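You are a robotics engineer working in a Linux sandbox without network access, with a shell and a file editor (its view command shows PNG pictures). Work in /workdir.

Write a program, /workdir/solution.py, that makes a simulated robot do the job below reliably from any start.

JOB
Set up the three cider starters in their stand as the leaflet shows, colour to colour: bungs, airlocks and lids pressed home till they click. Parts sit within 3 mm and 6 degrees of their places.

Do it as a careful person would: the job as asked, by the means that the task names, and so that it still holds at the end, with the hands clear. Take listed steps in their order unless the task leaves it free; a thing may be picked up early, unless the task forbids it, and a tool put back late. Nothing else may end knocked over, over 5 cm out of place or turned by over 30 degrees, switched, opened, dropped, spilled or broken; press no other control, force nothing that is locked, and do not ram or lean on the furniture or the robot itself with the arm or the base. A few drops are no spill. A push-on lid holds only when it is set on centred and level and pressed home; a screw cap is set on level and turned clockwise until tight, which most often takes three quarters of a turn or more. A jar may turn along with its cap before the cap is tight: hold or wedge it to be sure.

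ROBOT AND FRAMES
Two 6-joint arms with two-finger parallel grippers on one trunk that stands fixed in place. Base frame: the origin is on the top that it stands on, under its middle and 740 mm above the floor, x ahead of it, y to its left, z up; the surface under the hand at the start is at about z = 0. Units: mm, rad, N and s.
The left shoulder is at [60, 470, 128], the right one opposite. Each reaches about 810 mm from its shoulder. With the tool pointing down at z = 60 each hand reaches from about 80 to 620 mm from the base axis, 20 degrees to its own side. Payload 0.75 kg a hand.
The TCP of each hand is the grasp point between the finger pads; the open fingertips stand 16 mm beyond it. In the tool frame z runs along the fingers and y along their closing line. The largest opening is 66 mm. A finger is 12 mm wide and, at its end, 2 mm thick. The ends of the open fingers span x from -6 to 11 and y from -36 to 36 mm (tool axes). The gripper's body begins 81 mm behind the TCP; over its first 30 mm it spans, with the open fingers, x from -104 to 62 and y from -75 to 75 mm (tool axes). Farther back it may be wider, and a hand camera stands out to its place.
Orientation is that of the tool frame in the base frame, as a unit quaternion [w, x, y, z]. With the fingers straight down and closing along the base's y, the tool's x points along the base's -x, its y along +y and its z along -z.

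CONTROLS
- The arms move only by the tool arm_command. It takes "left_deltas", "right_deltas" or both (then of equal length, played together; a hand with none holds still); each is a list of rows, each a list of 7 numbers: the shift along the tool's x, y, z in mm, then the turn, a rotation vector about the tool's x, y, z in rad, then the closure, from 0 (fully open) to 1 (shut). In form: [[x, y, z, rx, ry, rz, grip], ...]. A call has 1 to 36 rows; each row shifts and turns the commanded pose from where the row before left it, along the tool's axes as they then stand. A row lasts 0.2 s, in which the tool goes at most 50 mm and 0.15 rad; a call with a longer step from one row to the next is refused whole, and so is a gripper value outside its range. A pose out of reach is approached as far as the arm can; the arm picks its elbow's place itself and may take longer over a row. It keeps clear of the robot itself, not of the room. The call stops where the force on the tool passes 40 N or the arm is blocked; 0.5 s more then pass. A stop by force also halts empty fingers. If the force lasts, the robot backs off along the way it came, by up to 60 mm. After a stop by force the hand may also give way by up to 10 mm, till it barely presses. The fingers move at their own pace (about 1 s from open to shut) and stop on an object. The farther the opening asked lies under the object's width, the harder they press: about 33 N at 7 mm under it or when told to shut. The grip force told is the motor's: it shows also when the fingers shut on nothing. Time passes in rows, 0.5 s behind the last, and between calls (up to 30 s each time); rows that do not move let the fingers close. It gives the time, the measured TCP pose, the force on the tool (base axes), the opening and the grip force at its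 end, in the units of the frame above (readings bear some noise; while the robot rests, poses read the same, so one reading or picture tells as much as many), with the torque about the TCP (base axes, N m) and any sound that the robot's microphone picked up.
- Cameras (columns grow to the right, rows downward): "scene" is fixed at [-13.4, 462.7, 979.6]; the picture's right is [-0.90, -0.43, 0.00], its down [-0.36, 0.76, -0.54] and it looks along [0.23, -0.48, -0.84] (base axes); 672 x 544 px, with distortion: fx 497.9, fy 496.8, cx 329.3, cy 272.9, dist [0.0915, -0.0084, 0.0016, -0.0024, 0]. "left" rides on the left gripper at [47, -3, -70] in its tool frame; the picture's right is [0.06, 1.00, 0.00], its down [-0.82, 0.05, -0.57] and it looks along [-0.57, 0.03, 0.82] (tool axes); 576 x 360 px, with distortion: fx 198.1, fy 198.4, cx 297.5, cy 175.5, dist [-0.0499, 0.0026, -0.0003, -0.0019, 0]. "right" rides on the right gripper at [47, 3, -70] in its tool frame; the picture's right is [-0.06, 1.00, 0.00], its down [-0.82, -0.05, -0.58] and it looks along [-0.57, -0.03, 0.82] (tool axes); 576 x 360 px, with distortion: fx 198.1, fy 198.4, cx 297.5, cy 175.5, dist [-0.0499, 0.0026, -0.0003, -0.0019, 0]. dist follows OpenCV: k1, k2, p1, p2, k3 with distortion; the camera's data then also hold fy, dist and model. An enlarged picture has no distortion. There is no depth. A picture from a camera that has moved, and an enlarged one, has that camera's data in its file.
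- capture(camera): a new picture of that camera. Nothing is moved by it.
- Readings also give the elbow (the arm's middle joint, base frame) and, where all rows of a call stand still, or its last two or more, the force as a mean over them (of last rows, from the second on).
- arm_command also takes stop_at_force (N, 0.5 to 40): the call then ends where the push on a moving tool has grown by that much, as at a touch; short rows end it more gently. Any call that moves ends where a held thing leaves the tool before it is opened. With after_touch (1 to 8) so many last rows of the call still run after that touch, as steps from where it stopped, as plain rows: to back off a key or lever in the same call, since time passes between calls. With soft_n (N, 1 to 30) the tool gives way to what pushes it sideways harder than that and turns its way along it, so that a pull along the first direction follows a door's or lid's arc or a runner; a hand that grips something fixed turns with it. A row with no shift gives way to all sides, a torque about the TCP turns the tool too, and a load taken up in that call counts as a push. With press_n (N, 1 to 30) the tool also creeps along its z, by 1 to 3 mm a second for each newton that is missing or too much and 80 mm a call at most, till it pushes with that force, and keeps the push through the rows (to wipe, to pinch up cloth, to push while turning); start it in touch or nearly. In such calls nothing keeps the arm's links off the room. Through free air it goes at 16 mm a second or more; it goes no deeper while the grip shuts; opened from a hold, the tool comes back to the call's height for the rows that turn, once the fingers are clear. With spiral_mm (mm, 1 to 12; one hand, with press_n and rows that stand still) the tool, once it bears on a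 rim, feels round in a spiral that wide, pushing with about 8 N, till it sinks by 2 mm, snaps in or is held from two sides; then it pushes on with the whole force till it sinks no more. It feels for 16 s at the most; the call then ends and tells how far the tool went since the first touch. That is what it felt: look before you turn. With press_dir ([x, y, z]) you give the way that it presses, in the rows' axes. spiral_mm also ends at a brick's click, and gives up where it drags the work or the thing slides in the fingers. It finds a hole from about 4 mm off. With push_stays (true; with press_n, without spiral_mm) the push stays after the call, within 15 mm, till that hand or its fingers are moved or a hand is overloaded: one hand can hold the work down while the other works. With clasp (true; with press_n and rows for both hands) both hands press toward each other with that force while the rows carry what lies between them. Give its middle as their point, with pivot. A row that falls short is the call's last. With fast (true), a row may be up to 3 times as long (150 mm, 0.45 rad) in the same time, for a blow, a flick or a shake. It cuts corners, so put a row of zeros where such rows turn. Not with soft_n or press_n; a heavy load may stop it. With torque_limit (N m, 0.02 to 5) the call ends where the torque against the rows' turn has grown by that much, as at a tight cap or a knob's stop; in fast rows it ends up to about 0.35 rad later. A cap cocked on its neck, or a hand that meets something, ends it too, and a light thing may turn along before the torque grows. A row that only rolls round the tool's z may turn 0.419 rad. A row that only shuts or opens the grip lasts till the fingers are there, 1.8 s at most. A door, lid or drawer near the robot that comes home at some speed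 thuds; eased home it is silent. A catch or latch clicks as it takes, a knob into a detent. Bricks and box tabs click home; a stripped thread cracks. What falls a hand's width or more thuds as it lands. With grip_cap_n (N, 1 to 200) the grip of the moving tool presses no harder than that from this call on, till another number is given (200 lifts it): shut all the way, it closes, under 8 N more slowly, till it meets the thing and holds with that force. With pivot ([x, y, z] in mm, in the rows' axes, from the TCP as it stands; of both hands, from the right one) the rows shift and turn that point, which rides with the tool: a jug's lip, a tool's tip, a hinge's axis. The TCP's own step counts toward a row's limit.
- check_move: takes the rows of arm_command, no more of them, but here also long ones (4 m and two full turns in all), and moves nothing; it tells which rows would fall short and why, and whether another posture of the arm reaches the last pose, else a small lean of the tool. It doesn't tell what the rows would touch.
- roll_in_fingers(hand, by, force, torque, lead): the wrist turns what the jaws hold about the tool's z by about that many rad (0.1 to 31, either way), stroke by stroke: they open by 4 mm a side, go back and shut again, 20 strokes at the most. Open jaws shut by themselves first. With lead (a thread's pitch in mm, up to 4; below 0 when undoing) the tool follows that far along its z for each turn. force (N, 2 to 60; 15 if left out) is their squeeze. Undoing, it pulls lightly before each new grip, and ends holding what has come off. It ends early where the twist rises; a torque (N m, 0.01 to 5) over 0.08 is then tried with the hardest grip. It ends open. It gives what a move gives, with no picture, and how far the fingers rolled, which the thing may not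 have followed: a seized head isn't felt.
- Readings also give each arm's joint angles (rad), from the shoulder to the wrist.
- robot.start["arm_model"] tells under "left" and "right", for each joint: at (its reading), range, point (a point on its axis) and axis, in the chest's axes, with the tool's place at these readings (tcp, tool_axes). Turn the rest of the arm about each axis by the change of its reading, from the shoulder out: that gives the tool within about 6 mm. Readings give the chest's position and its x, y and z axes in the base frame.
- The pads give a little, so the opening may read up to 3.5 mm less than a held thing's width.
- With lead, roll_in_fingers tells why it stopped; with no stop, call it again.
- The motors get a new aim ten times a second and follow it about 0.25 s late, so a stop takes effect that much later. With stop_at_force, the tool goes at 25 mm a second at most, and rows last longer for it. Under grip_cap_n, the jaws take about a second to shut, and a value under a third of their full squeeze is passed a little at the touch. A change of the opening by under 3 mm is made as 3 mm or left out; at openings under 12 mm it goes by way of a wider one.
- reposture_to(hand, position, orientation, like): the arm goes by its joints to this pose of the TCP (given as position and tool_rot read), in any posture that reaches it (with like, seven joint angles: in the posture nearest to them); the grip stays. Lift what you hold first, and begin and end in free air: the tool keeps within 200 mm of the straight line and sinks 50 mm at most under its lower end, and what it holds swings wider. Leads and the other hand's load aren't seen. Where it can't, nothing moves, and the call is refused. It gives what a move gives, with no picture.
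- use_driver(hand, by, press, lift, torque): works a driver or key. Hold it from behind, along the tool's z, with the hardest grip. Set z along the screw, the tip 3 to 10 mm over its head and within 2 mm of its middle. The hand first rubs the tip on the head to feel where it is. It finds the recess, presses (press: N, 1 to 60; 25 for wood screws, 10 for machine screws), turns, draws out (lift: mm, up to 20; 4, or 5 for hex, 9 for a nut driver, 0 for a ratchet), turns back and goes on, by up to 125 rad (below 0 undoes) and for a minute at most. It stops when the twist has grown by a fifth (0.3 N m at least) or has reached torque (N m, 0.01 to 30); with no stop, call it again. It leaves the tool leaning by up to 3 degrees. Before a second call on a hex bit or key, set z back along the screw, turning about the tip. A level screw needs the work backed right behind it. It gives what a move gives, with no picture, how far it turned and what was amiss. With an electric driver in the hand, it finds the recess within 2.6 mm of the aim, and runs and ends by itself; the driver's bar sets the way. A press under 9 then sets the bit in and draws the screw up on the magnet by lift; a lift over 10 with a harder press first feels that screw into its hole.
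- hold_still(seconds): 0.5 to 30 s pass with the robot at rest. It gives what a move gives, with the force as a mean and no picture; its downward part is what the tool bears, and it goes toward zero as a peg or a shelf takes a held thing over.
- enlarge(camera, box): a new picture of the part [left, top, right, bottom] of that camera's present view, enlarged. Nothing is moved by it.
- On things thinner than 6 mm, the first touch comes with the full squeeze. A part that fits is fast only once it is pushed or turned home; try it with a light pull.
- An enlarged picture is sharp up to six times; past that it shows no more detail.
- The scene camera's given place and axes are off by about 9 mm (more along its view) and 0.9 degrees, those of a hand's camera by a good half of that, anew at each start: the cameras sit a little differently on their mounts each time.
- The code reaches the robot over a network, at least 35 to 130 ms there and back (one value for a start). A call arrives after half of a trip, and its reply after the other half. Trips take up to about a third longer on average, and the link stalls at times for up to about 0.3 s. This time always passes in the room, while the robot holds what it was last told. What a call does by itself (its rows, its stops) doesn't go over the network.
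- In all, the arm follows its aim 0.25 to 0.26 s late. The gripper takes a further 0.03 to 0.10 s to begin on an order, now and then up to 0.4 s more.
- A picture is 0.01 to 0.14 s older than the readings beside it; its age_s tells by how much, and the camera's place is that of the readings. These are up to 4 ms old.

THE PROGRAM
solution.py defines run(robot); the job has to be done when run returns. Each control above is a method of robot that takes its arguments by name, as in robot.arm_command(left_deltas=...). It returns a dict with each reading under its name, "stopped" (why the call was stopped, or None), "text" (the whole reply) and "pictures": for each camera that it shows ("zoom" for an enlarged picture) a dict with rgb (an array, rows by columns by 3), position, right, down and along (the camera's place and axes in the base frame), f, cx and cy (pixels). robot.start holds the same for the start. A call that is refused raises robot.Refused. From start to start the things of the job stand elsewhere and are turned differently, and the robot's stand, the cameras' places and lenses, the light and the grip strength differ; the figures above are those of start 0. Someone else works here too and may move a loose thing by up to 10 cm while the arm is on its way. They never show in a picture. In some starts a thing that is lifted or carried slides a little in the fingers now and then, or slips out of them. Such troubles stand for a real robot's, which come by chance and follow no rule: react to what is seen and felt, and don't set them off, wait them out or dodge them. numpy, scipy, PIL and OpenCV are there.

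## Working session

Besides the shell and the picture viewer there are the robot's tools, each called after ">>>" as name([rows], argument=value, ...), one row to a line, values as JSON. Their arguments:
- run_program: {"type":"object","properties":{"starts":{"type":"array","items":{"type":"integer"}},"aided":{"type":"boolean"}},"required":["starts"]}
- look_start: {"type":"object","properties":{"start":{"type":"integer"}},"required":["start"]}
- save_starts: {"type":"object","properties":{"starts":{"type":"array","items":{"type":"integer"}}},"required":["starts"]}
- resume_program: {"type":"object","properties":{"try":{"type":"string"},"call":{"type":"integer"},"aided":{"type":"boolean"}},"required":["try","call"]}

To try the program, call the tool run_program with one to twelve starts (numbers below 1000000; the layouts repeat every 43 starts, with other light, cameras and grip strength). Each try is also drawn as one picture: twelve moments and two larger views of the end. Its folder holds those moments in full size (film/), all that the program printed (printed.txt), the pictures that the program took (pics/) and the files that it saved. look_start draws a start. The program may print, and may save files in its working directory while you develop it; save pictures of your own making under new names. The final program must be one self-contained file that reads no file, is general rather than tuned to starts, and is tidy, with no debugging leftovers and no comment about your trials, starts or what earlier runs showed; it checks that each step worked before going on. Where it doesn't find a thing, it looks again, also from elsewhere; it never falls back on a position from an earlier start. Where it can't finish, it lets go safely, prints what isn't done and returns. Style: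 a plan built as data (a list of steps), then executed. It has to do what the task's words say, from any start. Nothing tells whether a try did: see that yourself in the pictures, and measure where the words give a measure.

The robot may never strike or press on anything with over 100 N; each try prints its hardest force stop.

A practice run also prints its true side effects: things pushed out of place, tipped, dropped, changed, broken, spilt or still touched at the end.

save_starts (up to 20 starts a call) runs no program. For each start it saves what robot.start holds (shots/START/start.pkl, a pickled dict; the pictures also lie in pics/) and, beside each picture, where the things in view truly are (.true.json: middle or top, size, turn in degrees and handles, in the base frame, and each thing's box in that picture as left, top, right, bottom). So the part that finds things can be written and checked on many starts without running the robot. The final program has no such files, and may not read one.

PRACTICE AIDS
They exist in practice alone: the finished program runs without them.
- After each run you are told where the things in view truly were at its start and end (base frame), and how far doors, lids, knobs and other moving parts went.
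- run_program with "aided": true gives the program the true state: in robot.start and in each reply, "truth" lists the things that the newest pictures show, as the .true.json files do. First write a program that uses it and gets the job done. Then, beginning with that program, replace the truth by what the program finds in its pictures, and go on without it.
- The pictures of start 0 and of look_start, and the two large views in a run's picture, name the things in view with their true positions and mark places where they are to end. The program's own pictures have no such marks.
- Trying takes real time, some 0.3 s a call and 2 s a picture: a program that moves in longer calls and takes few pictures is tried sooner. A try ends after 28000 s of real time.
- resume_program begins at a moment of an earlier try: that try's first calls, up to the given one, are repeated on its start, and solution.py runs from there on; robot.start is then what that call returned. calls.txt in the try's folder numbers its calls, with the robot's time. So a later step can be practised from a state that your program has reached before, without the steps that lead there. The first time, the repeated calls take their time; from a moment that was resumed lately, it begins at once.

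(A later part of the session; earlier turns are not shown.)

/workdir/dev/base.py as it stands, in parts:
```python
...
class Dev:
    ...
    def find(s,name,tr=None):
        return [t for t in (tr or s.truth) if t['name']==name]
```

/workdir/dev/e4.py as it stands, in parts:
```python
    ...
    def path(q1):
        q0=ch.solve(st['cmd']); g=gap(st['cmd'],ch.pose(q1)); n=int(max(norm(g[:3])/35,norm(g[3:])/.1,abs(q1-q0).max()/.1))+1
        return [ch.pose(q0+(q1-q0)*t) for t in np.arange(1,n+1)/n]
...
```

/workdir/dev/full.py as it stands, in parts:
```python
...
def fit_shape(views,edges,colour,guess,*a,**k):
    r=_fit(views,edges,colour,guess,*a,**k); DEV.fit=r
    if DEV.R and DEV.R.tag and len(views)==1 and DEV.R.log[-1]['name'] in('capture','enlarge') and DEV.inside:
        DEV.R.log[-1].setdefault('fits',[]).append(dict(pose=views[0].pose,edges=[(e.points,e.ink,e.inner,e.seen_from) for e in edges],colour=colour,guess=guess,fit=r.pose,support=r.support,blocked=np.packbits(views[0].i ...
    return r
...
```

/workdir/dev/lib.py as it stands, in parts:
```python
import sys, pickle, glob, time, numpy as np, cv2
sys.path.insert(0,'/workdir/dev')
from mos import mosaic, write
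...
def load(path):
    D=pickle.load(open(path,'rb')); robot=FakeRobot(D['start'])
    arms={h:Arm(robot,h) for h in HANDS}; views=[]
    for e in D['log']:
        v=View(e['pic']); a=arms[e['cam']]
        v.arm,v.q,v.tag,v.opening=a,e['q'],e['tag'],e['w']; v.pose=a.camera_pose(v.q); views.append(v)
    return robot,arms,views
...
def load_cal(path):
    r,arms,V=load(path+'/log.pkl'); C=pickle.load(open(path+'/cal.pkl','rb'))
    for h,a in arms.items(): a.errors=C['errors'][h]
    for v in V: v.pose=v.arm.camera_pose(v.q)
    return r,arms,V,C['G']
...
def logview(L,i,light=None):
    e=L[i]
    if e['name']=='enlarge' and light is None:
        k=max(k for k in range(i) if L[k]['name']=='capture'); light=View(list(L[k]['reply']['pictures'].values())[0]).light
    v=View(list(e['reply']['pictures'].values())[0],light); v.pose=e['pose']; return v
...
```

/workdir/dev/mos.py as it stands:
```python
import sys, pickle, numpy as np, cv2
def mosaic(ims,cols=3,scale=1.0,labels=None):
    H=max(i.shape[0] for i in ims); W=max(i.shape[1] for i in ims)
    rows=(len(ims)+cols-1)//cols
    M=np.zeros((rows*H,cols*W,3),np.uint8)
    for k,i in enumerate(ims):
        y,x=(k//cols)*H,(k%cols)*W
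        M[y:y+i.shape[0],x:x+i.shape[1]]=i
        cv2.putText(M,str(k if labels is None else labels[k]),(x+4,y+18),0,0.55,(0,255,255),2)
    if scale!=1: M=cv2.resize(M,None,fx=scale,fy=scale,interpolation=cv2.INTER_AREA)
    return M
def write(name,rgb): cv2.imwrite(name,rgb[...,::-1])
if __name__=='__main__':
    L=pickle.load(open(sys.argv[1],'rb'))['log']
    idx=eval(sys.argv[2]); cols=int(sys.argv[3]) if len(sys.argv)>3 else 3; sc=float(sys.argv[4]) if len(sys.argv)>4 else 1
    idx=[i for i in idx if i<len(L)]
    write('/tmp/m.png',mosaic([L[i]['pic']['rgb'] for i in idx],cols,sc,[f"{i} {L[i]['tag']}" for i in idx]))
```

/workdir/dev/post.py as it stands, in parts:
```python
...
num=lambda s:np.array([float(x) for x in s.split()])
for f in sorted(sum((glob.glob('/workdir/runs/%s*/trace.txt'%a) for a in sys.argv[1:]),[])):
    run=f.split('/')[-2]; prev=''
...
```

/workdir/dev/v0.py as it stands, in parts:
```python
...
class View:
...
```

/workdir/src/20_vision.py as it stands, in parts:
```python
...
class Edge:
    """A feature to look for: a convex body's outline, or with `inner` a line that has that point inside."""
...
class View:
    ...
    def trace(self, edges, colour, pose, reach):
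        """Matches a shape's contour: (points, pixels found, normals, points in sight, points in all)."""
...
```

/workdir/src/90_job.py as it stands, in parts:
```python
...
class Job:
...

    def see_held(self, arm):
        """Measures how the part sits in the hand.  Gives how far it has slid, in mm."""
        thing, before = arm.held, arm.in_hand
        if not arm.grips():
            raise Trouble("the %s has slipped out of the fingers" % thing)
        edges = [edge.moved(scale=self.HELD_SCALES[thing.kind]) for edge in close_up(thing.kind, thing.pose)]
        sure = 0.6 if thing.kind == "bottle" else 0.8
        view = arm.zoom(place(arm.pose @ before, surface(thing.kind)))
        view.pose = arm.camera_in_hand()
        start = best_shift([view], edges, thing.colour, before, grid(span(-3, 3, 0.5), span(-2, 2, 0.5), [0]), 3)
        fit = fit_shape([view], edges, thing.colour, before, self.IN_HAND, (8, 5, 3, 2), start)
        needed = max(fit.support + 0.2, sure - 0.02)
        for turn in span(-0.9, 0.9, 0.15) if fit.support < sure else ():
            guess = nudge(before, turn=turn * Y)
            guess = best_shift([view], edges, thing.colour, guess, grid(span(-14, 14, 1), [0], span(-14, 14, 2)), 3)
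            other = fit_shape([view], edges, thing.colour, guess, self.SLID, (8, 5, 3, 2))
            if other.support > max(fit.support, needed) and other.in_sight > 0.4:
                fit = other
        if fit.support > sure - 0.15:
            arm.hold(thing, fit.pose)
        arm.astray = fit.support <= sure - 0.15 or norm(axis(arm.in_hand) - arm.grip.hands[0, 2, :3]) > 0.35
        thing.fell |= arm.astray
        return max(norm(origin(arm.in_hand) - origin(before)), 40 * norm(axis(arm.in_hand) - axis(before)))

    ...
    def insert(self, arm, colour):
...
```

View /tmp/m.png

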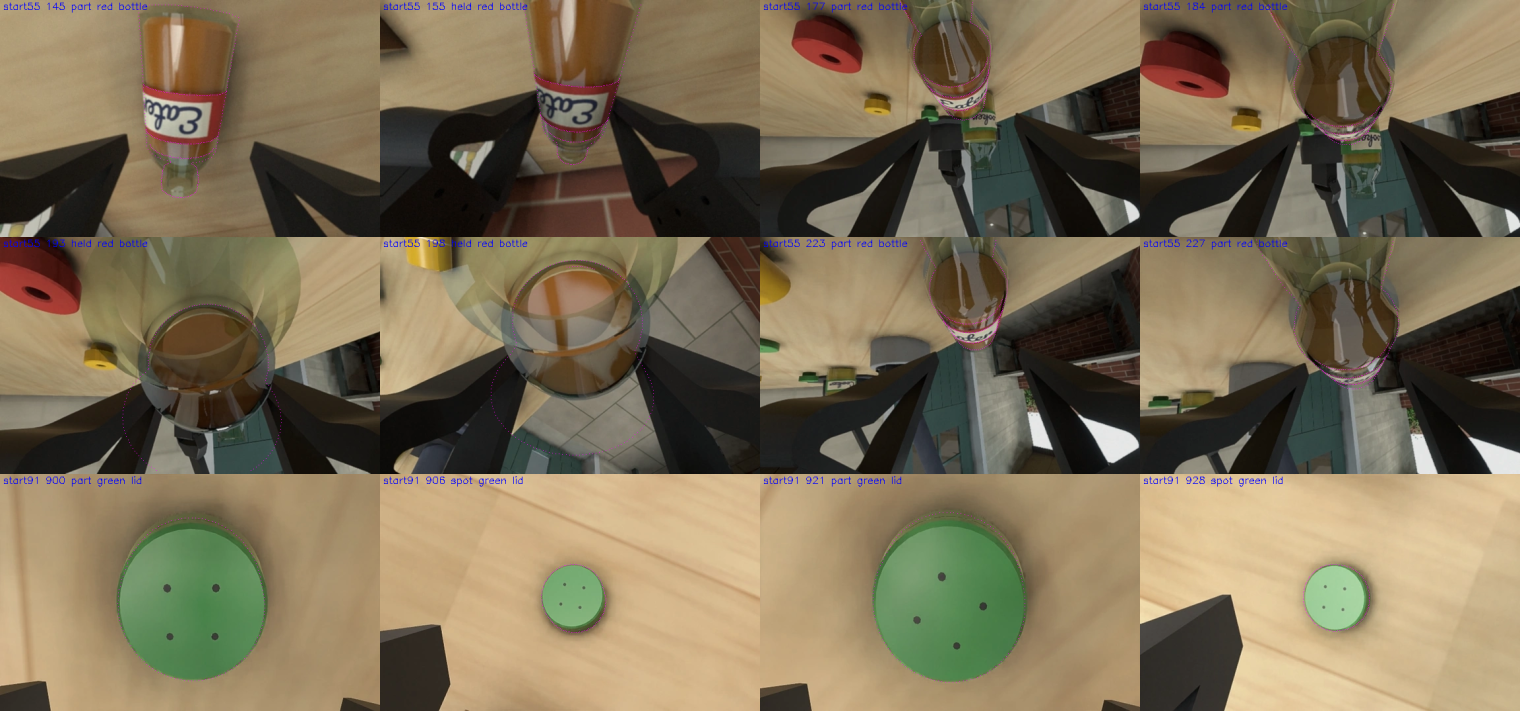

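```bash
cd /workdir && export OMP_NUM_THREADS=1 OPENBLAS_NUM_THREADS=1 && cat > /tmp/alt.py <<'E'
import sys,re; sys.path.insert(0,'/workdir/dev')
from lib import *
import os
def V(e,f):
    v=View(list(e['reply']['pictures'].values())[0],f['light']); v.pose=f['pose']
    v.ink['blocked']=255*np.unpackbits(f['blocked']).reshape(v.rgb.shape[:2]); v.lenient=v.enlarged; return v
for run in sorted(glob.glob('/workdir/runs/02[56]_start*')):
    if not os.path.exists(run+'/log.pkl'): continue
    lines={int(l.split()[0]):l for l in open(run+'/trace.txt') if 'see_held' in l}
    D=pickle.load(open(run+'/log.pkl','rb')); L=D['log']
    for i,e in enumerate(L):
        if e['tag'].startswith('held') and len(e.get('fits',[]))>1:
            for p in e['reply']['pictures'].values(): p['rgb']=cv2.imdecode(p['jpg'],cv2.IMREAD_COLOR)
            F=e['fits']; out=[]
            for f in (F[0],max(F,key=lambda f:f['support'])):
                v=V(e,f); r=fit_shape([v],[Edge(*x) for x in f['edges']],f['colour'],f['fit'],[.01]*3+[1e-4]*3,(2,))
                out.append('%.2f/%.2f in %.2f m %4d'%(f['support'],r.support,r.in_sight,r.merit))
            l=lines.get(i+1,'')
            print(run[14:],i+1,e['tag'][5:],' | '.join(out),re.sub(r' true.*','',l[l.find(' w '):]).strip())
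E
python3 /tmp/alt.py | cut -c1-210
```

```text
025_start43 129 red bottle 0.54/0.56 in 0.88 m   58 | 0.65/0.65 in 0.93 m  147 w 33.6 dG [ 4.3  0.3 -0. ] [-0.  9.  0.] est-true [ 0.5 -1.5 -0.5] tilt 8/1
025_start43 481 yellow airlock 0.70/0.70 in 0.63 m   50 | 0.71/0.70 in 0.63 m   50 w 32.6 dG [ 0.3  0.3 -0.3] [-1.  1.  1.] est-true [ 1.2 -0.8  0.8] tilt 2/1
025_start43 523 green airlock 0.50/0.51 in 0.64 m    2 | 0.67/0.66 in 0.44 m   20 w 32.8 dG [0. 0. 0.] [0. 0. 0.] est-true [ 1.4 -0.5  1.1] tilt 1/1
025_start43 567 red airlock 0.47/0.47 in 0.65 m   -8 | 0.57/0.58 in 0.58 m   17 w 32.5 dG [0. 0. 0.] [0. 0. 0.] est-true [0.5 0.4 1.3] tilt 1/1
025_start43 608 bell 0.57/0.58 in 0.74 m   17 | 0.81/0.80 in 0.71 m   60 w 21.1 dG [-0.5  0.2 -2.5] [  1. -26.  -1.] est-true [-0.6  0.2  4.5] tilt 26/1
025_start43 630 bell 0.57/0.58 in 0.74 m   17 | 0.81/0.84 in 0.72 m   69 w 21.1 dG [-2.1  0.   0.5] [ -1. -20.   0.] est-true [1.  2.6 1.5] tilt 20/3
025_start43 645 bell 0.75/0.73 in 0.74 m   48 | 0.87/0.86 in 0.74 m   74 w 21.1 dG [-0.4  0.  -0.2] [ 0. -8. -0.] est-true [-0.   0.7  1.6] tilt 8/2
025_start43 752 yellow lid 0.79/0.79 in 0.77 m   62 | 0.79/0.77 in 0.76 m   58 w 40.3 dG [ 0.   0.  -0.3] [-0. -2.  0.] est-true [0.4 1.1 1.1] tilt 2/2
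025_start43 856 green lid 0.76/0.77 in 0.79 m   60 | 0.77/0.77 in 0.79 m   60 w 40.3 dG [ 0.  -0.   0.1] [ 0. -0. -0.] est-true [0.9 1.3 1.4] tilt 0/0
025_start44 452 yellow airlock 0.52/0.51 in 0.72 m    4 | 0.57/0.59 in 0.72 m   27 w 32.0 dG [0. 0. 0.] [0. 0. 0.] est-true [ 0.2 -0.1  1. ] tilt 2/1
025_start44 505 green airlock 0.48/0.47 in 0.63 m   -8 | 0.61/0.64 in 0.41 m   16 w 31.7 dG [0. 0. 0.] [0. 0. 0.] est-true [-0.4 -0.3  0.6] tilt 1/1
025_start44 554 red airlock 0.56/0.56 in 0.66 m   16 | 0.57/0.57 in 0.41 m    8 w 31.7 dG [0. 0. 0.] [0. 0. 0.] est-true [ 0.7  0.2 -0.1] tilt 1/2
025_start44 596 bell 0.52/0.52 in 0.75 m    5 | 0.98/1.00 in 0.41 m   58 w 20.5 dG [-7.2 -0.5 -6.4] [-2. 11.  1.] est-true [ 2.   1.6 10.4] tilt 11/1
025_start44 603 bell 0.63/0.47 in 0.56 m   -4 | 1.00/0.99 in 0.48 m   81 w 20.5 dG [7.  0.5 6.5] [  2. -12.  -1.] est-true [0.1 0.4 1.6] tilt 12/12
025_start44 613 bell 0.76/0.74 in 0.71 m   48 | 0.90/0.91 in 0.73 m   84 w 20.5 dG [-2.3  0.1  0. ] [ 1. 15. -1.] est-true [1.3 1.4 1.6] tilt 14/0
025_start44 628 bell 0.64/0.66 in 0.75 m   33 | 0.69/0.69 in 0.84 m   44 w 20.5 dG [0. 0. 0.] [0. 0. 0.] est-true [0.7 1.7 0.4] tilt 0/6
025_start44 670 bell 0.66/0.65 in 0.76 m   33 | 0.77/0.77 in 0.65 m   49 w 21.1 dG [ 0.  -0.  -0.2] [-0. -1.  0.] est-true [-0.8 -0.   2.3] tilt 2/1
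025_start44 711 bell 0.55/0.57 in 0.71 m   14 | 0.71/0.73 in 0.65 m   41 w 21.1 dG [0. 0. 0.] [0. 0. 0.] est-true [0.9 0.5 1.5] tilt 0/0
025_start44 748 yellow lid 0.78/0.77 in 0.79 m   60 | 0.79/0.77 in 0.79 m   60 w 39.9 dG [-0.  -0.   0.1] [ 0. -0. -0.] est-true [0.4 1.1 1.7] tilt 0/0
025_start44 832 green lid 0.71/0.70 in 0.79 m   45 | 0.73/0.73 in 0.94 m   61 w 40.3 dG [-0.   0.1 -0.2] [-0. -4.  0.] est-true [-0.2  0.7  1.7] tilt 4/4
025_start44 913 red lid 0.75/0.75 in 0.75 m   53 | 0.75/0.75 in 0.73 m   50 w 39.9 dG [ 0.1 -0.1 -0.6] [ 1. -0. -0.] est-true [-0.2  0.7  2.3] tilt 1/2
025_start46 90 bell 0.79/0.81 in 0.69 m   61 | 0.96/0.95 in 0.69 m   87 w 21.0 dG [-6.1  1.  -0.5] [ -4. -22.  -1.] est-true [ 2.1 -6.6 -0.9] tilt 23/0
025_start46 96 bell 0.58/0.63 in 0.69 m   25 | 1.00/1.00 in 0.69 m   97 w 21.0 dG [ 6.1 -1.   0.4] [ 4. 22.  1.] est-true [ 0.4  0.4 -0.1] tilt 22/22
025_start46 443 red airlock 0.52/0.52 in 0.63 m    4 | 0.64/0.61 in 0.48 m   15 w 32.6 dG [0. 0. 0.] [0. 0. 0.] est-true [ 0.8 -0.4  0.9] tilt 1/1
025_start46 487 green airlock 0.51/0.51 in 0.67 m    4 | 0.58/0.66 in 0.46 m   21 w 32.2 dG [0. 0. 0.] [0. 0. 0.] est-true [ 0.3 -1.4  1.2] tilt 2/2
025_start46 586 yellow airlock 0.51/0.52 in 0.62 m    4 | 0.60/0.45 in 0.46 m   -7 w 31.8 dG [0. 0. 0.] [0. 0. 0.] est-true [-1.2  0.8  1.4] tilt 0/0
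025_start46 707 bell 0.72/0.72 in 0.64 m   39 | 0.92/0.92 in 0.61 m   71 w 20.5 dG [ 1.5 -0.2 -6. ] [ -1. -19.   0.] est-true [-2.2  2.   6.6] tilt 19/1
025_start46 759 bell 0.48/0.47 in 0.74 m   -7 | 0.93/0.93 in 0.32 m   39 w 21.0 dG [0. 0. 0.] [0. 0. 0.] est-true [ 0.4 -0.3  1.1] tilt 0/0
025_start46 850 red lid 0.74/0.75 in 0.79 m   55 | 0.76/0.76 in 0.79 m   57 w 39.8 dG [-0.   0.   0.1] [-0. -0.  0.] est-true [-0.2  0.8  1.1] tilt 0/0
025_start46 906 green lid 0.74/0.74 in 0.84 m   57 | 0.77/0.75 in 0.83 m   58 w 40.6 dG [ 0.   0.  -0.1] [ 0. -1. -0.] est-true [-0.4  1.4  1.7] tilt 0/0
025_start47 368 yellow airlock 0.59/0.60 in 0.71 m   28 | 0.62/0.63 in 0.46 m   17 w 32.5 dG [0. 0. 0.] [0. 0. 0.] est-true [-0.7 -0.7 -0.1] tilt 1/1
025_start47 413 green airlock 0.53/0.52 in 0.69 m    5 | 0.65/0.62 in 0.55 m   19 w 32.8 dG [0. 0. 0.] [0. 0. 0.] est-true [-0.7  0.5 -0. ] tilt 1/1
025_start47 487 red airlock 0.53/0.54 in 0.63 m    9 | 0.64/0.64 in 0.64 m   30 w 32.0 dG [0. 0. 0.] [0. 0. 0.] est-true [-0.4  0.6  0.7] tilt 1/1
025_start47 539 bell 0.62/0.60 in 0.67 m   18 | 1.00/0.98 in 0.66 m   88 w 21.1 dG [  1.4   0.5 -16.6] [  1. -46.  -0.] est-true [ 1.4  5.3 17.8] tilt 46/1
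025_start47 548 bell 0.41/0.40 in 0.66 m  -18 | 1.00/1.00 in 0.69 m   96 w 21.1 dG [-1.4 -0.5 16.8] [-1. 46.  0.] est-true [ 0.5  1.1 -0.6] tilt 46/46
025_start47 635 bell 0.64/0.62 in 0.73 m   24 | 0.80/0.82 in 0.62 m   55 w 20.5 dG [-4.9  0.  -5.3] [ 0.  5. -0.] est-true [ 0.7 -0.   7.4] tilt 5/1
025_start47 643 bell 0.51/0.52 in 0.66 m    3 | 0.99/0.98 in 0.74 m   99 w 20.5 dG [4.9 0.  5.4] [ 0. -4. -0.] est-true [0.7 0.3 0.9] tilt 4/4
025_start47 669 bell 0.60/0.62 in 0.74 m   25 | 0.76/0.71 in 0.66 m   38 w 20.5 dG [0. 0. 0.] [0. 0. 0.] est-true [0.5 0.5 0.1] tilt 0/0
025_start47 702 yellow lid 0.77/0.77 in 0.79 m   60 | 0.80/0.76 in 0.79 m   58 w 40.0 dG [-0.1  0.  -0. ] [-0. -3.  0.] est-true [0.6 0.1 0.7] tilt 2/2
025_start47 811 red lid 0.71/0.71 in 0.76 m   45 | 0.72/0.71 in 0.76 m   45 w 39.8 dG [-0.1  0.   0.1] [-0.  0.  0.] est-true [0.4 0.1 0.7] tilt 0/0
025_start48 415 yellow airlock 0.41/0.41 in 0.75 m  -28 | 0.44/0.40 in 0.75 m  -30 w 31.8 dG [0. 0. 0.] [0. 0. 0.] est-true [-1.2 -0.9  0.6] tilt 1/2
025_start48 457 green airlock 0.50/0.52 in 0.64 m    5 | 0.72/0.68 in 0.46 m   23 w 32.5 dG [0. 0. 0.] [0. 0. 0.] est-true [-1.2  0.1  1. ] tilt 0/0
025_start48 499 red airlock 0.57/0.57 in 0.63 m   18 | 0.68/0.63 in 0.45 m   17 w 31.8 dG [0. 0. 0.] [0. 0. 0.] est-true [-0.7  1.1  2.1] tilt 1/1
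025_start48 635 bell 0.60/0.59 in 0.65 m   17 | 0.86/0.85 in 0.60 m   58 w 21.0 dG [  4.5  -1.1 -12.4] [  2. -34.  -1.] est-true [-4.5  5.9 12.5] tilt 34/2
025_start48 645 bell 0.12/0.10 in 0.62 m  -69 | 0.59/0.58 in 0.74 m   17 w 20.2 dG [0. 0. 0.] [0. 0. 0.] est-true [-0.9 -0.5  3.3] tilt 0/46
025_start48 696 bell 0.51/0.51 in 0.79 m    2 | 0.90/0.87 in 0.49 m   50 w 21.0 dG [-10.4   0.1  -0.2] [ 0. 36. -0.] est-true [ 1.3 -4.5  9.9] tilt 36/1
025_start48 706 bell 0.32/0.32 in 0.68 m  -35 | 1.00/1.00 in 0.37 m   76 w 21.0 dG [0. 0. 0.] [0. 0. 0.] est-true [ 4.9 10.6  1.5] tilt 90/54
025_start48 755 bell 0.56/0.56 in 0.81 m   14 | 0.57/0.58 in 0.84 m   20 w 21.1 dG [0. 0. 0.] [0. 0. 0.] est-true [-0.3  1.3  1.8] tilt 0/1
025_start48 792 bell 0.62/0.65 in 0.72 m   31 | 0.83/0.79 in 0.70 m   56 w 20.8 dG [-0.4  0.1 -3.2] [ -1. -25.   0.] est-true [-1.3 -1.   4.2] tilt 25/1
025_start48 802 bell 0.25/0.28 in 0.76 m  -47 | 0.87/0.81 in 0.52 m   45 w 20.2 dG [  2.8  -0.1 -15.2] [-0. 84. -1.] est-true [0.1 1.  1.4] tilt 84/89
025_start50 410 yellow airlock 0.50/0.50 in 0.62 m    1 | 0.61/0.64 in 0.48 m   19 w 32.0 dG [0. 0. 0.] [0. 0. 0.] est-true [ 0.  -1.   2.4] tilt 0/1
025_start50 453 green airlock 0.50/0.50 in 0.62 m    0 | 0.67/0.74 in 0.44 m   29 w 32.4 dG [0. 0. 0.] [0. 0. 0.] est-true [-0.6 -1.4  1.5] tilt 1/1
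025_start50 502 red airlock 0.45/0.47 in 0.78 m  -10 | 0.47/0.45 in 0.60 m  -12 w 32.0 dG [0. 0. 0.] [0. 0. 0.] est-true [-1.3 -1.8  0.4] tilt 1/0
025_start50 578 bell 0.67/0.72 in 0.64 m   39 | 0.89/0.94 in 0.60 m   74 w 21.1 dG [ 2.1 -0.2 -7.2] [ -2. -22.   0.] est-true [-1.9  3.5  7.4] tilt 22/1
025_start50 630 bell 0.61/0.59 in 0.70 m   18 | 0.69/0.70 in 0.66 m   36 w 20.7 dG [0. 0. 0.] [0. 0. 0.] est-true [ 0.1 -0.   2.5] tilt 0/1
025_start50 664 bell 0.77/0.77 in 0.65 m   49 | 0.93/0.95 in 0.61 m   78 w 20.7 dG [ 1.5  0.2 -5.2] [  0. -19.  -0.] est-true [-1.8 -2.9  6.3] tilt 19/0
025_start50 675 bell 0.27/0.30 in 0.64 m  -35 | 1.00/1.00 in 0.30 m   61 w 19.9 dG [0. 0. 0.] [0. 0. 0.] est-true [-1.5 -5.5 -4.8] tilt 0/52
025_start50 683 bell 0.37/0.39 in 0.61 m  -19 | 1.00/0.97 in 0.30 m   57 w 19.9 dG [0. 0. 0.] [0. 0. 0.] est-true [ 4.5 -3.3 -5.7] tilt 0/53
025_start50 741 bell 0.61/0.61 in 0.77 m   24 | 0.78/0.75 in 0.72 m   51 w 21.1 dG [-5.2 -0.5 -0.1] [-1. 17.  2.] est-true [2.8 0.5 6.1] tilt 17/2
025_start50 747 bell 0.60/0.62 in 0.72 m   25 | 1.00/1.00 in 0.68 m   95 w 21.1 dG [ 5.2  0.5 -0.2] [  1. -15.  -2.] est-true [-1.1 -0.8  1.3] tilt 16/15
025_start50 758 bell 0.58/0.58 in 0.77 m   18 | 0.79/0.80 in 0.59 m   50 w 21.1 dG [-6.   0.1 -0.5] [ 0. 18.  0.] est-true [1.7 0.5 7. ] tilt 18/0
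025_start50 764 bell 0.61/0.63 in 0.73 m   26 | 1.00/1.00 in 0.54 m   87 w 21.1 dG [ 6.  -0.1  0.6] [ -0. -18.  -0.] est-true [-0.5 -1.3  2.3] tilt 18/18
025_start50 774 bell 0.60/0.59 in 0.77 m   20 | 0.93/0.94 in 0.51 m   64 w 21.1 dG [-6.1 -0.1 -2.6] [-1. 12.  1.] est-true [0.7 0.  7.9] tilt 12/1
025_start50 780 bell 0.66/0.66 in 0.69 m   31 | 0.99/1.00 in 0.55 m   88 w 21.1 dG [6.  0.1 2.5] [  1. -11.  -1.] est-true [-1.2 -0.6  1.8] tilt 11/12
025_start50 790 bell 0.65/0.66 in 0.77 m   34 | 0.78/0.77 in 0.72 m   55 w 21.1 dG [-4.2 -0.3 -0.3] [-1. 13.  1.] est-true [1.5 0.4 6.2] tilt 13/1
025_start50 795 bell 0.74/0.76 in 0.78 m   57 | 0.99/1.00 in 0.78 m  109 w 21.1 dG [4.2 0.3 0.4] [  1. -15.  -2.] est-true [-1.3 -0.7  2.1] tilt 15/14
025_start50 807 bell 0.61/0.60 in 0.77 m   22 | 0.79/0.82 in 0.66 m   59 w 21.1 dG [-6.2  0.4 -0.6] [ 1. 15. -1.] est-true [2.8 1.5 6.7] tilt 15/1
025_start50 816 bell 0.46/0.45 in 0.67 m  -10 | 0.97/0.96 in 0.58 m   82 w 21.1 dG [ 6.1 -0.5  0.5] [ -1. -14.   1.] est-true [-0.6 -1.   2.1] tilt 14/14
025_start50 832 bell 0.56/0.56 in 0.78 m   13 | 0.79/0.78 in 0.59 m   47 w 21.1 dG [-7.2  0.1  0.4] [ 1. 33. -0.] est-true [1.6 3.5 6.9] tilt 33/0
025_start50 838 bell 0.52/0.53 in 0.74 m    7 | 0.97/0.97 in 0.32 m   72 w 21.1 dG [0. 0. 0.] [0. 0. 0.] est-true [ 1.3  0.5 12.6] tilt 0/20
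025_start50 847 bell 0.45/0.47 in 0.70 m   -6 | 0.68/0.68 in 0.61 m   31 w 21.1 dG [0. 0. 0.] [0. 0. 0.] est-true [-0.8 -2.2 10.9] tilt 1/35
025_start50 853 bell 0.40/0.43 in 0.74 m  -15 | 0.96/0.96 in 0.41 m   75 w 21.1 dG [ 8.9 -0.1  1.5] [ -1. -35.   1.] est-true [-0.7 -1.1  2.3] tilt 35/34
025_start50 903 bell 0.55/0.56 in 0.79 m   13 | 0.72/0.68 in 0.49 m   25 w 21.1 dG [0. 0. 0.] [0. 0. 0.] est-true [-0.7 -0.9  1.5] tilt 0/2
025_start50 973 yellow lid 0.74/0.71 in 0.75 m   45 | 0.76/0.73 in 0.84 m   53 w 39.8 dG [ 0.1 -0.  -0.1] [-1.  0.  0.] est-true [0.3 1.  1.4] tilt 1/0
025_start50 1025 green lid 0.77/0.76 in 0.77 m   56 | 0.77/0.76 in 0.77 m   56 w 40.2 dG [-0.2  0.   0.2] [ 0.  0. -0.] est-true [-0.3  1.   1.5] tilt 0/0
025_start50 1081 red lid 0.76/0.77 in 0.77 m   58 | 0.76/0.77 in 0.77 m   58 w 40.2 dG [-0.1  0.  -0.3] [ 0.  0. -0.] est-true [-0.7 -0.5  1.5] tilt 0/0
025_start53 164 green bottle 0.07/0.06 in 0.50 m -231 | 0.19/0.18 in 0.73 m -196 w 0.0 dG [0. 0. 0.] [0. 0. 0.] est-true [-61.9 -63.3  87.4] tilt 0/90
025_start53 168 green bottle 0.37/0.38 in 0.51 m  -67 | 0.44/0.44 in 0.66 m  -44 w 0.0 dG [0. 0. 0.] [0. 0. 0.] est-true [ -31.4 -368.7   80.1] tilt 1/90
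025_start53 182 green bottle 0.45/0.47 in 0.57 m  -17 | 0.52/0.51 in 0.88 m    7 w 0.0 dG [0. 0. 0.] [0. 0. 0.] est-true [ -27.3 -371.9   38.9] tilt 1/90
025_start53 580 yellow airlock 0.57/0.56 in 0.65 m   14 | 0.71/0.61 in 0.48 m   15 w 32.5 dG [0. 0. 0.] [0. 0. 0.] est-true [ 0.6  0.3 -0.4] tilt 1/1
025_start53 623 green airlock 0.53/0.51 in 0.68 m    4 | 0.54/0.48 in 0.48 m   -3 w 31.7 dG [0. 0. 0.] [0. 0. 0.] est-true [-0.3  0.4 -0.4] tilt 1/1
025_start53 662 red airlock 0.55/0.54 in 0.66 m   11 | 0.67/0.67 in 0.47 m   22 w 32.9 dG [0. 0. 0.] [0. 0. 0.] est-true [-0.3  0.6 -0.2] tilt 1/1
025_start53 707 bell 0.66/0.65 in 0.79 m   33 | 0.70/0.71 in 0.67 m   40 w 20.7 dG [ 0.  -0.  -0.1] [-0.  0.  0.] est-true [-0.1 -0.4  1.3] tilt 0/1
025_start53 750 bell 0.64/0.62 in 0.76 m   26 | 0.74/0.72 in 0.69 m   43 w 20.7 dG [0. 0. 0.] [0. 0. 0.] est-true [1.  0.5 0.2] tilt 0/1
025_start53 787 bell 0.65/0.66 in 0.73 m   32 | 0.86/0.86 in 0.72 m   73 w 21.1 dG [ 0.2  0.1 -1.9] [ -1. -18.   0.] est-true [ 0.7 -0.6  1.3] tilt 18/1
025_start53 797 bell 0.37/0.36 in 0.76 m  -31 | 1.00/1.00 in 0.66 m   93 w 20.1 dG [  3.4  -0.1 -13.1] [ 0. 46. -1.] est-true [0.7 0.8 0.9] tilt 47/49
025_start53 818 bell 0.39/0.39 in 0.69 m  -22 | 0.98/0.90 in 0.35 m   39 w 20.1 dG [0. 0. 0.] [0. 0. 0.] est-true [0.5 0.5 0.3] tilt 0/0
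025_start53 928 green lid 0.59/0.58 in 0.73 m   16 | 0.92/0.88 in 0.76 m   81 w 39.7 dG [ 0.1 -0.  -0.7] [ 1. 11. -1.] est-true [0.  0.3 0.4] tilt 10/9
025_start53 933 green lid 0.54/0.54 in 0.77 m    8 | 1.00/0.99 in 0.71 m   98 w 39.7 dG [-2.5  0.1 -3.4] [ -1. -11.   1.] est-true [ 0.7  0.2 -0.4] tilt 10/10
025_start53 959 green lid 0.79/0.77 in 0.71 m   53 | 0.95/0.90 in 0.29 m   33 w 39.7 dG [-0.1 -0.  -0.2] [ 0.  0. -0.] est-true [ 0.5  0.3 -0.3] tilt 0/0
025_start53 1017 red lid 0.77/0.76 in 0.81 m   60 | 0.77/0.76 in 0.81 m   60 w 40.3 dG [-0.2  0.  -0.3] [-0.  1.  0.] est-true [ 0.3 -0.1  0.4] tilt 1/0
025_start54 426 yellow airlock 0.52/0.53 in 0.76 m    9 | 0.65/0.63 in 0.57 m   32 w 31.7 dG [0. 0. 0.] [0. 0. 0.] est-true [-0.7 -0.1 -0.2] tilt 1/0
025_start54 477 green airlock 0.48/0.49 in 0.63 m   -3 | 0.66/0.68 in 0.42 m   21 w 31.7 dG [0. 0. 0.] [0. 0. 0.] est-true [ 0.5 -0.4  0.6] tilt 1/0
025_start54 553 red airlock 0.52/0.52 in 0.63 m    6 | 0.63/0.67 in 0.43 m   20 w 31.9 dG [0. 0. 0.] [0. 0. 0.] est-true [-0.6  0.5  1. ] tilt 1/1
025_start54 686 bell 0.74/0.73 in 0.64 m   42 | 0.95/0.94 in 0.61 m   76 w 20.5 dG [ 1.1 -0.2 -4.7] [ -1. -19.   0.] est-true [-0.7  0.9  4.8] tilt 19/0
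025_start54 757 bell 0.52/0.53 in 0.76 m    6 | 1.00/1.00 in 0.39 m   55 w 21.1 dG [0. 0. 0.] [0. 0. 0.] est-true [0.  0.4 1.7] tilt 0/0
025_start54 795 yellow lid 0.77/0.77 in 0.80 m   60 | 0.77/0.77 in 0.80 m   60 w 40.1 dG [-0.  -0.   0.1] [-0. -0.  0.] est-true [-0.1  0.1  0.5] tilt 0/0
025_start54 845 green lid 0.78/0.78 in 0.77 m   60 | 0.78/0.78 in 0.77 m   60 w 40.3 dG [ 0.  -0.   0.2] [ 0. -1. -0.] est-true [-0.3 -0.7  0.9] tilt 1/1
025_start54 895 red lid 0.76/0.78 in 0.75 m   59 | 0.76/0.78 in 0.75 m   59 w 40.1 dG [0.  0.  0.1] [ 0. -0. -0.] est-true [ 0.8 -0.7  1. ] tilt 0/1
025_start56 391 yellow airlock 0.48/0.50 in 0.65 m    0 | 0.55/0.50 in 0.57 m    0 w 32.9 dG [0. 0. 0.] [0. 0. 0.] est-true [-0.5  0.3 -0.3] tilt 1/1
025_start56 433 green airlock 0.32/0.34 in 0.71 m  -46 | 0.57/0.58 in 0.76 m   19 w 31.2 dG [0. 0. 0.] [0. 0. 0.] est-true [-0.8  1.3  0.5] tilt 1/1
025_start56 526 red airlock 0.52/0.52 in 0.63 m    4 | 0.54/0.52 in 0.51 m    3 w 31.9 dG [0. 0. 0.] [0. 0. 0.] est-true [-0.  -0.2  0.5] tilt 1/1
025_start56 565 bell 0.75/0.74 in 0.64 m   43 | 0.92/0.91 in 0.61 m   69 w 21.1 dG [ 1.  -0.2 -5. ] [ -1. -14.   0.] est-true [-0.3 -0.   6.2] tilt 14/1
025_start56 631 bell 0.52/0.53 in 0.74 m    6 | 0.65/0.64 in 0.52 m   21 w 21.1 dG [0. 0. 0.] [0. 0. 0.] est-true [-0.1  0.1  1.2] tilt 0/0
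025_start56 701 bell 0.58/0.57 in 0.65 m   13 | 0.96/0.92 in 0.60 m   70 w 20.7 dG [ 2.1 -0.4 -7.7] [ -2. -23.   0.] est-true [-1.2  2.8  6.8] tilt 23/1
025_start56 710 bell 0.59/0.61 in 0.64 m   19 | 0.95/0.95 in 0.65 m   81 w 20.7 dG [-1.5  0.4  6.6] [ 2. 21. -0.] est-true [-0.   0.3  1.2] tilt 22/23
025_start56 725 bell 0.75/0.76 in 0.64 m   46 | 0.93/0.93 in 0.62 m   75 w 20.7 dG [ 2.2 -0.5 -6.5] [ -1. -18.   0.] est-true [-1.8  0.5  5.4] tilt 18/2
025_start56 739 bell 0.76/0.75 in 0.65 m   45 | 0.90/0.90 in 0.59 m   67 w 20.7 dG [ 1.2 -0.5 -6.6] [ -1. -22.   0.] est-true [-2.4  0.5  8.3] tilt 22/1
025_start56 748 bell 0.63/0.62 in 0.64 m   22 | 1.00/1.00 in 0.65 m   91 w 20.7 dG [-1.6  0.5  7.2] [ 1. 22. -0.] est-true [0.6 0.3 0.7] tilt 23/23
025_start56 801 yellow lid 0.79/0.89 in 0.76 m   82 | 0.91/0.92 in 0.76 m   88 w 40.0 dG [-0.7  0.1 -1.4] [-4.  1.  3.] est-true [-0.4  0.5  0.2] tilt 5/5
025_start56 817 yellow lid 0.79/0.80 in 0.76 m   65 | 0.79/0.80 in 0.76 m   65 w 40.0 dG [ 0.  -0.  -0.1] [ 0. -1. -0.] est-true [-1.1  0.5  0.7] tilt 1/1
025_start56 880 red lid 0.79/0.81 in 0.78 m   67 | 0.79/0.81 in 0.78 m   67 w 39.9 dG [-0.   0.  -0.1] [-0.  0.  0.] est-true [0.1 0.1 1.3] tilt 0/0
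025_start58 400 yellow airlock 0.52/0.52 in 0.62 m    4 | 0.66/0.65 in 0.47 m   20 w 31.8 dG [0. 0. 0.] [0. 0. 0.] est-true [-1.  -0.7  0.1] tilt 1/1
025_start58 453 green airlock 0.52/0.51 in 0.72 m    4 | 0.54/0.47 in 0.72 m   -8 w 31.8 dG [0. 0. 0.] [0. 0. 0.] est-true [-1.7  0.4 -0. ] tilt 1/1
025_start58 493 red airlock 0.54/0.55 in 0.63 m   11 | 0.64/0.60 in 0.49 m   14 w 32.8 dG [0. 0. 0.] [0. 0. 0.] est-true [ 0.  -0.4 -0.5] tilt 1/0
025_start58 568 bell 0.68/0.68 in 0.67 m   34 | 0.94/0.96 in 0.34 m   43 w 20.8 dG [ 0.7 -0.1 -1.6] [-1. -4.  0.] est-true [-0.6  0.3  1.8] tilt 4/1
025_start58 604 bell 0.60/0.57 in 0.71 m   14 | 0.77/0.80 in 0.67 m   56 w 21.2 dG [0. 0. 0.] [0. 0. 0.] est-true [-0.6  0.1  1. ] tilt 0/1
025_start58 672 bell 0.74/0.71 in 0.73 m   42 | 0.85/0.82 in 0.71 m   64 w 21.0 dG [-0.6 -0.1 -1.7] [ -0. -11.   0.] est-true [ 0.4 -0.   3.2] tilt 11/1
025_start58 757 yellow lid 0.77/0.78 in 0.74 m   57 | 0.78/0.77 in 0.73 m   56 w 40.0 dG [ 0.  -0.  -0.3] [ 0.  0. -0.] est-true [ 0.3 -0.7  1.4] tilt 1/1
025_start58 807 green lid 0.72/0.71 in 0.77 m   46 | 0.72/0.71 in 0.77 m   46 w 40.2 dG [-0.  -0.   0.2] [-0. -0.  0.] est-true [-0.  -0.4  1. ] tilt 0/0
025_start58 851 red lid 0.73/0.75 in 0.83 m   58 | 0.98/0.98 in 0.84 m  113 w 39.6 dG [ 1.4 -0.1  4.1] [-0.  1.  0.] est-true [ 0.  -0.5  1.1] tilt 0/0
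025_start58 864 red lid 0.77/0.77 in 0.84 m   63 | 0.78/0.76 in 0.84 m   62 w 39.8 dG [ 0.  -0.   0.1] [ 0.  1. -0.] est-true [-0.4 -0.7  0.9] tilt 1/1
025_start60 421 yellow airlock 0.53/0.53 in 0.63 m    6 | 0.59/0.60 in 0.45 m   13 w 32.2 dG [0. 0. 0.] [0. 0. 0.] est-true [-7.4 17.6  1.1] tilt 89/90
025_start60 426 yellow airlock 0.70/0.65 in 0.62 m   35 | 0.70/0.65 in 0.62 m   35 w 32.2 dG [-0.1  0.4 -0.5] [-0. -2.  0.] est-true [ -1.6  -0.4 -17.9] tilt 2/179
025_start60 443 yellow airlock 0.50/0.50 in 0.63 m   -1 | 0.62/0.64 in 0.46 m   18 w 32.2 dG [0. 0. 0.] [0. 0. 0.] est-true [ -1.8  -0.3 -17.1] tilt 1/176
025_start60 528 yellow airlock 0.41/0.39 in 0.75 m  -35 | 0.59/0.53 in 0.69 m    6 w 31.3 dG [0. 0. 0.] [0. 0. 0.] est-true [-0.9  1.3  1.3] tilt 0/0
025_start60 576 green airlock 0.52/0.52 in 0.63 m    5 | 0.68/0.70 in 0.45 m   25 w 32.5 dG [0. 0. 0.] [0. 0. 0.] est-true [-1.9 -0.4  2.1] tilt 1/1
025_start60 645 red airlock 0.46/0.42 in 0.73 m  -25 | 0.51/0.44 in 0.72 m  -17 w 31.9 dG [0. 0. 0.] [0. 0. 0.] est-true [-1.6 -0.7  0.2] tilt 1/1
025_start60 687 bell 0.46/0.47 in 0.68 m   -5 | 0.73/0.73 in 0.64 m   42 w 21.1 dG [0. 0. 0.] [0. 0. 0.] est-true [ 0.2 -0.1  1.4] tilt 0/0
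025_start60 728 bell 0.61/0.58 in 0.69 m   15 | 0.79/0.79 in 0.64 m   52 w 20.5 dG [ 0.   0.4 -4. ] [  2. -29.  -1.] est-true [-2.5 -0.8  5.4] tilt 29/1
025_start60 791 bell 0.61/0.60 in 0.76 m   22 | 0.72/0.71 in 0.68 m   39 w 20.8 dG [0. 0. 0.] [0. 0. 0.] est-true [-1.2  0.2  1.7] tilt 0/1
025_start60 909 yellow lid 0.54/0.56 in 0.82 m   13 | 1.00/1.00 in 0.81 m  114 w 39.7 dG [ 0.5 -0.1  2.9] [ 0.  1. -0.] est-true [ 0.3 -0.3  0.7] tilt 1/1
025_start60 918 yellow lid 0.61/0.61 in 0.79 m   25 | 0.76/0.74 in 0.81 m   54 w 39.7 dG [0. 0. 0.] [0. 0. 0.] est-true [-0.3  0.6  1.4] tilt 0/10
025_start60 974 green lid 0.75/0.73 in 0.77 m   50 | 0.75/0.74 in 0.78 m   53 w 40.3 dG [-0.2  0.1 -0.8] [ 2.  3. -1.] est-true [-1.4 -0.2  2. ] tilt 4/4
025_start60 1031 red lid 0.76/0.75 in 0.77 m   54 | 0.76/0.76 in 0.77 m   56 w 40.3 dG [ 0.   0.  -0.1] [-0. -1.  0.] est-true [-0.5 -0.3  1.5] tilt 0/0
026_start45 693 yellow lid 0.73/0.74 in 0.77 m   52 | 0.80/0.79 in 0.89 m   73 w 40.5 dG [-0.1 -0.  -0. ] [ 0.  0. -0.] est-true [-1.  -0.3  0.3] tilt 1/1
026_start45 809 green lid 0.74/0.74 in 0.77 m   52 | 0.74/0.74 in 0.78 m   53 w 40.3 dG [0. 0. 0.] [-0. -0.  0.] est-true [-0.1 -0.4  0.6] tilt 0/1
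026_start45 826 green lid 0.76/0.75 in 0.81 m   58 | 0.77/0.76 in 0.81 m   60 w 40.1 dG [ 2.2 -0.   2.7] [-0.  0.  0.] est-true [-0.1  0.   0.9] tilt 0/0
026_start49 689 yellow lid 0.41/0.41 in 0.79 m  -19 | 0.94/0.94 in 0.74 m   92 w 40.7 dG [-1.4 -0.2 -2.9] [-6. -7.  5.] est-true [-0.5  0.6  0.5] tilt 10/10
026_start49 693 yellow lid 0.56/0.53 in 0.76 m    6 | 1.00/1.00 in 0.74 m  103 w 40.7 dG [-0.2  0.1  0.1] [ 1.  6. -1.] est-true [-0.1  0.2  0.4] tilt 6/6
026_start49 713 yellow lid 0.63/0.62 in 0.78 m   27 | 0.81/0.82 in 0.74 m   65 w 40.7 dG [0. 0. 0.] [0. 0. 0.] est-true [-0.1  0.8  0.5] tilt 0/10
026_start49 766 green lid 0.72/0.72 in 0.81 m   50 | 0.72/0.72 in 0.81 m   50 w 40.3 dG [-0.   0.   0.1] [ 0.  0. -0.] est-true [0.2 0.4 0.5] tilt 0/0
026_start49 822 red lid 0.76/0.76 in 0.78 m   57 | 0.78/0.75 in 0.84 m   60 w 40.1 dG [ 0. -0. -0.] [-0. -1.  0.] est-true [1.1 1.2 1.4] tilt 1/1
026_start49 837 red lid 0.75/0.76 in 0.77 m   56 | 0.79/0.79 in 0.81 m   66 w 40.1 dG [-0. -0.  0.] [-0.  0.  0.] est-true [-0.6  0.9  0.6] tilt 0/0
026_start51 197 red bottle 0.38/0.38 in 0.75 m  -73 | 0.63/0.64 in 0.89 m   86 w 32.6 dG [-14.9  -0.5  14.1] [  1. -20.  -1.] est-true [ 4.4 -3.9 -5. ] tilt 71/70
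026_start51 732 yellow lid 0.62/0.62 in 0.76 m   25 | 0.72/0.72 in 0.74 m   45 w 40.6 dG [0. 0. 0.] [0. 0. 0.] est-true [ 0.8  0.7 -0.7] tilt 0/9
026_start51 782 green lid 0.72/0.73 in 0.77 m   50 | 0.78/0.77 in 0.80 m   60 w 40.3 dG [-0.1  0.  -0.1] [ 0. -3. -0.] est-true [ 0.2 -0.8  1. ] tilt 3/3
026_start51 839 red lid 0.73/0.72 in 0.78 m   47 | 0.76/0.77 in 0.77 m   58 w 40.3 dG [-0.1 -0.  -0.1] [ 0. -2. -0.] est-true [-0.2  0.9  1.8] tilt 1/2
026_start52 752 yellow lid 0.51/0.49 in 0.74 m   -2 | 0.99/0.98 in 0.76 m  103 w 40.1 dG [-0.1  0.  -0.2] [-0. 15.  0.] est-true [ 0.5 -0.1  0.8] tilt 15/15
026_start52 822 green lid 0.73/0.69 in 0.77 m   42 | 0.73/0.69 in 0.77 m   42 w 40.6 dG [ 0.  -0.  -0.1] [ 0.  0. -0.] est-true [-0.2  0.1  1. ] tilt 1/0
026_start52 882 red lid 0.61/0.54 in 0.79 m    9 | 0.72/0.78 in 0.79 m   62 w 40.2 dG [0. 0. 0.] [0. 0. 0.] est-true [0.4 0.1 0.6] tilt 0/12
026_start55 193 red bottle 0.40/0.40 in 0.82 m  -30 | 0.74/0.73 in 0.49 m   40 w 54.8 dG [ 8.3 -0.1  3.9] [ 0. 35.  0.] est-true [-1.4  4.4 -9.2] tilt 55/89
026_start55 266 red bottle 0.60/0.60 in 0.87 m   64 | 0.66/0.66 in 0.89 m  100 w 54.6 dG [ 0.7 -0.1  0.4] [-0.  0.  0.] est-true [ 0.3 -0.7 -2.2] tilt 89/90
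026_start55 854 yellow lid 0.70/0.70 in 0.79 m   44 | 0.72/0.66 in 0.94 m   42 w 40.5 dG [ 0.1 -0.  -0.2] [-0.  2. -0.] est-true [ 0.  -0.   1.8] tilt 3/2
026_start55 965 green lid 0.75/0.73 in 0.79 m   50 | 0.75/0.73 in 0.79 m   50 w 40.5 dG [-0.  -0.  -0.1] [-0.  1.  0.] est-true [0.2 0.5 1.1] tilt 0/0
026_start57 833 green lid 0.77/0.76 in 0.77 m   56 | 0.78/0.76 in 0.76 m   55 w 40.5 dG [ 0.1  0.  -0.1] [ 0. -0. -0.] est-true [0.  0.2 1.4] tilt 1/0
026_start57 885 red lid 0.80/0.80 in 0.74 m   62 | 0.84/0.84 in 0.75 m   71 w 40.5 dG [0.1 0.  0.1] [ 0. -1.  0.] est-true [-0.6 -0.3  1.3] tilt 0/1
026_start59 792 green lid 0.79/0.79 in 0.75 m   61 | 0.82/0.74 in 0.72 m   49 w 39.8 dG [ 0.1 -0.1 -0. ] [-1. -1.  0.] est-true [-0.5  0.4  1.6] tilt 1/1
026_start59 843 red lid 0.79/0.78 in 0.77 m   60 | 0.80/0.79 in 0.78 m   63 w 40.3 dG [ 0. -0. -0.] [ 0.  0. -0.] est-true [-0.5  0.6  1.4] tilt 0/0
026_start61 629 green lid 0.79/0.79 in 0.81 m   65 | 0.79/0.78 in 0.81 m   64 w 40.3 dG [ 0.   0.  -0.1] [-0.  0.  0.] est-true [-1.2 -0.1  1.4] tilt 0/0
026_start61 682 red lid 0.79/0.78 in 0.78 m   61 | 0.79/0.78 in 0.79 m   62 w 40.0 dG [-0.   0.   0.1] [ 0. -1. -0.] est-true [0.5 0.6 0.7] tilt 1/0
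026_start61 741 yellow lid 0.32/0.33 in 0.79 m  -37 | 0.83/0.80 in 0.77 m   64 w 40.3 dG [-0.2  0.  -0.3] [ 1. 10. -0.] est-true [-1.4  0.   0.9] tilt 10/10
026_start62 702 yellow lid 0.72/0.73 in 0.75 m   49 | 0.72/0.73 in 0.75 m   49 w 40.7 dG [-0.2 -0.  -2. ] [ 5. -1. -1.] est-true [-0.1  0.6  1. ] tilt 5/6
026_start62 717 yellow lid 0.75/0.74 in 0.74 m   49 | 0.75/0.74 in 0.74 m   49 w 40.7 dG [-0.2  0.  -0.4] [-1.  0.  0.] est-true [-0.1  0.2  1.5] tilt 1/1
026_start62 769 green lid 0.75/0.77 in 0.76 m   58 | 0.76/0.76 in 0.76 m   56 w 40.0 dG [-0.1  0.   0.2] [-0.  3.  0.] est-true [ 0.5 -0.1  1.7] tilt 4/3
026_start62 820 red lid 0.77/0.80 in 0.79 m   66 | 0.78/0.80 in 0.79 m   66 w 40.0 dG [ 0.   0.  -0.1] [ 0.  0. -0.] est-true [-1.   0.6  0.7] tilt 0/0
026_start89 262 green bottle 0.50/0.50 in 0.65 m    1 | 0.91/0.88 in 0.70 m   66 w 55.2 dG [-7.  -1.  12.1] [ 0. 12.  0.] est-true [ -2.1   2.  -19.6] tilt 12/1
026_start89 863 green lid 0.78/0.76 in 0.79 m   58 | 0.78/0.76 in 0.79 m   58 w 40.3 dG [-0.   0.  -0.1] [ 0. -0. -0.] est-true [ 0.  -0.2  1.2] tilt 1/1
026_start89 919 red lid 0.76/0.75 in 0.80 m   56 | 0.79/0.79 in 0.80 m   64 w 39.8 dG [-0.  0.  0.] [ 0. -0. -0.] est-true [-0.2  0.6  1.1] tilt 0/1
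026_start91 429 red bung 0.56/0.57 in 0.81 m   24 | 1.00/1.00 in 0.83 m  177 w 29.6 dG [ 1.  -0.   3.7] [ 0.  0. -0.] est-true [-0.2  1.2  2.5] tilt 1/1
026_start91 964 green lid 0.73/0.75 in 0.78 m   55 | 1.00/0.99 in 0.78 m  107 w 39.8 dG [ 2.8  0.  -4.9] [ 1. -2. -0.] est-true [-0.2  0.4  1.5] tilt 0/0
026_start91 1031 red lid 0.73/0.73 in 0.75 m   49 | 0.74/0.72 in 0.75 m   47 w 40.0 dG [-1.4 -0.  -2. ] [-0. -0.  0.] est-true [-0.7 -0.8  1.2] tilt 0/1
026_start97 452 green bottle 0.46/0.45 in 0.89 m  -46 | 0.86/0.86 in 0.86 m  325 w 32.6 dG [-6.4  0.1  1. ] [-0. -8.  0.] est-true [0.7 0.1 0.4] tilt 8/8
026_start97 1133 green lid 0.75/0.75 in 0.76 m   53 | 0.76/0.75 in 0.76 m   52 w 40.3 dG [ 0. -0.  0.] [-0. -1.  0.] est-true [0.2 0.6 1.4] tilt 1/0
026_start97 1183 red lid 0.79/0.79 in 0.76 m   61 | 0.82/0.82 in 0.81 m   72 w 40.1 dG [0.  0.  0.1] [ 0. -0. -0.] est-true [1.3 0.5 1.9] tilt 0/1
026_start97 1200 red lid 0.77/0.78 in 0.76 m   59 | 0.82/0.78 in 0.77 m   60 w 40.1 dG [-0.1  0.   0.2] [ 0. -1. -0.] est-true [1.3 0.2 1.4] tilt 1/1
```

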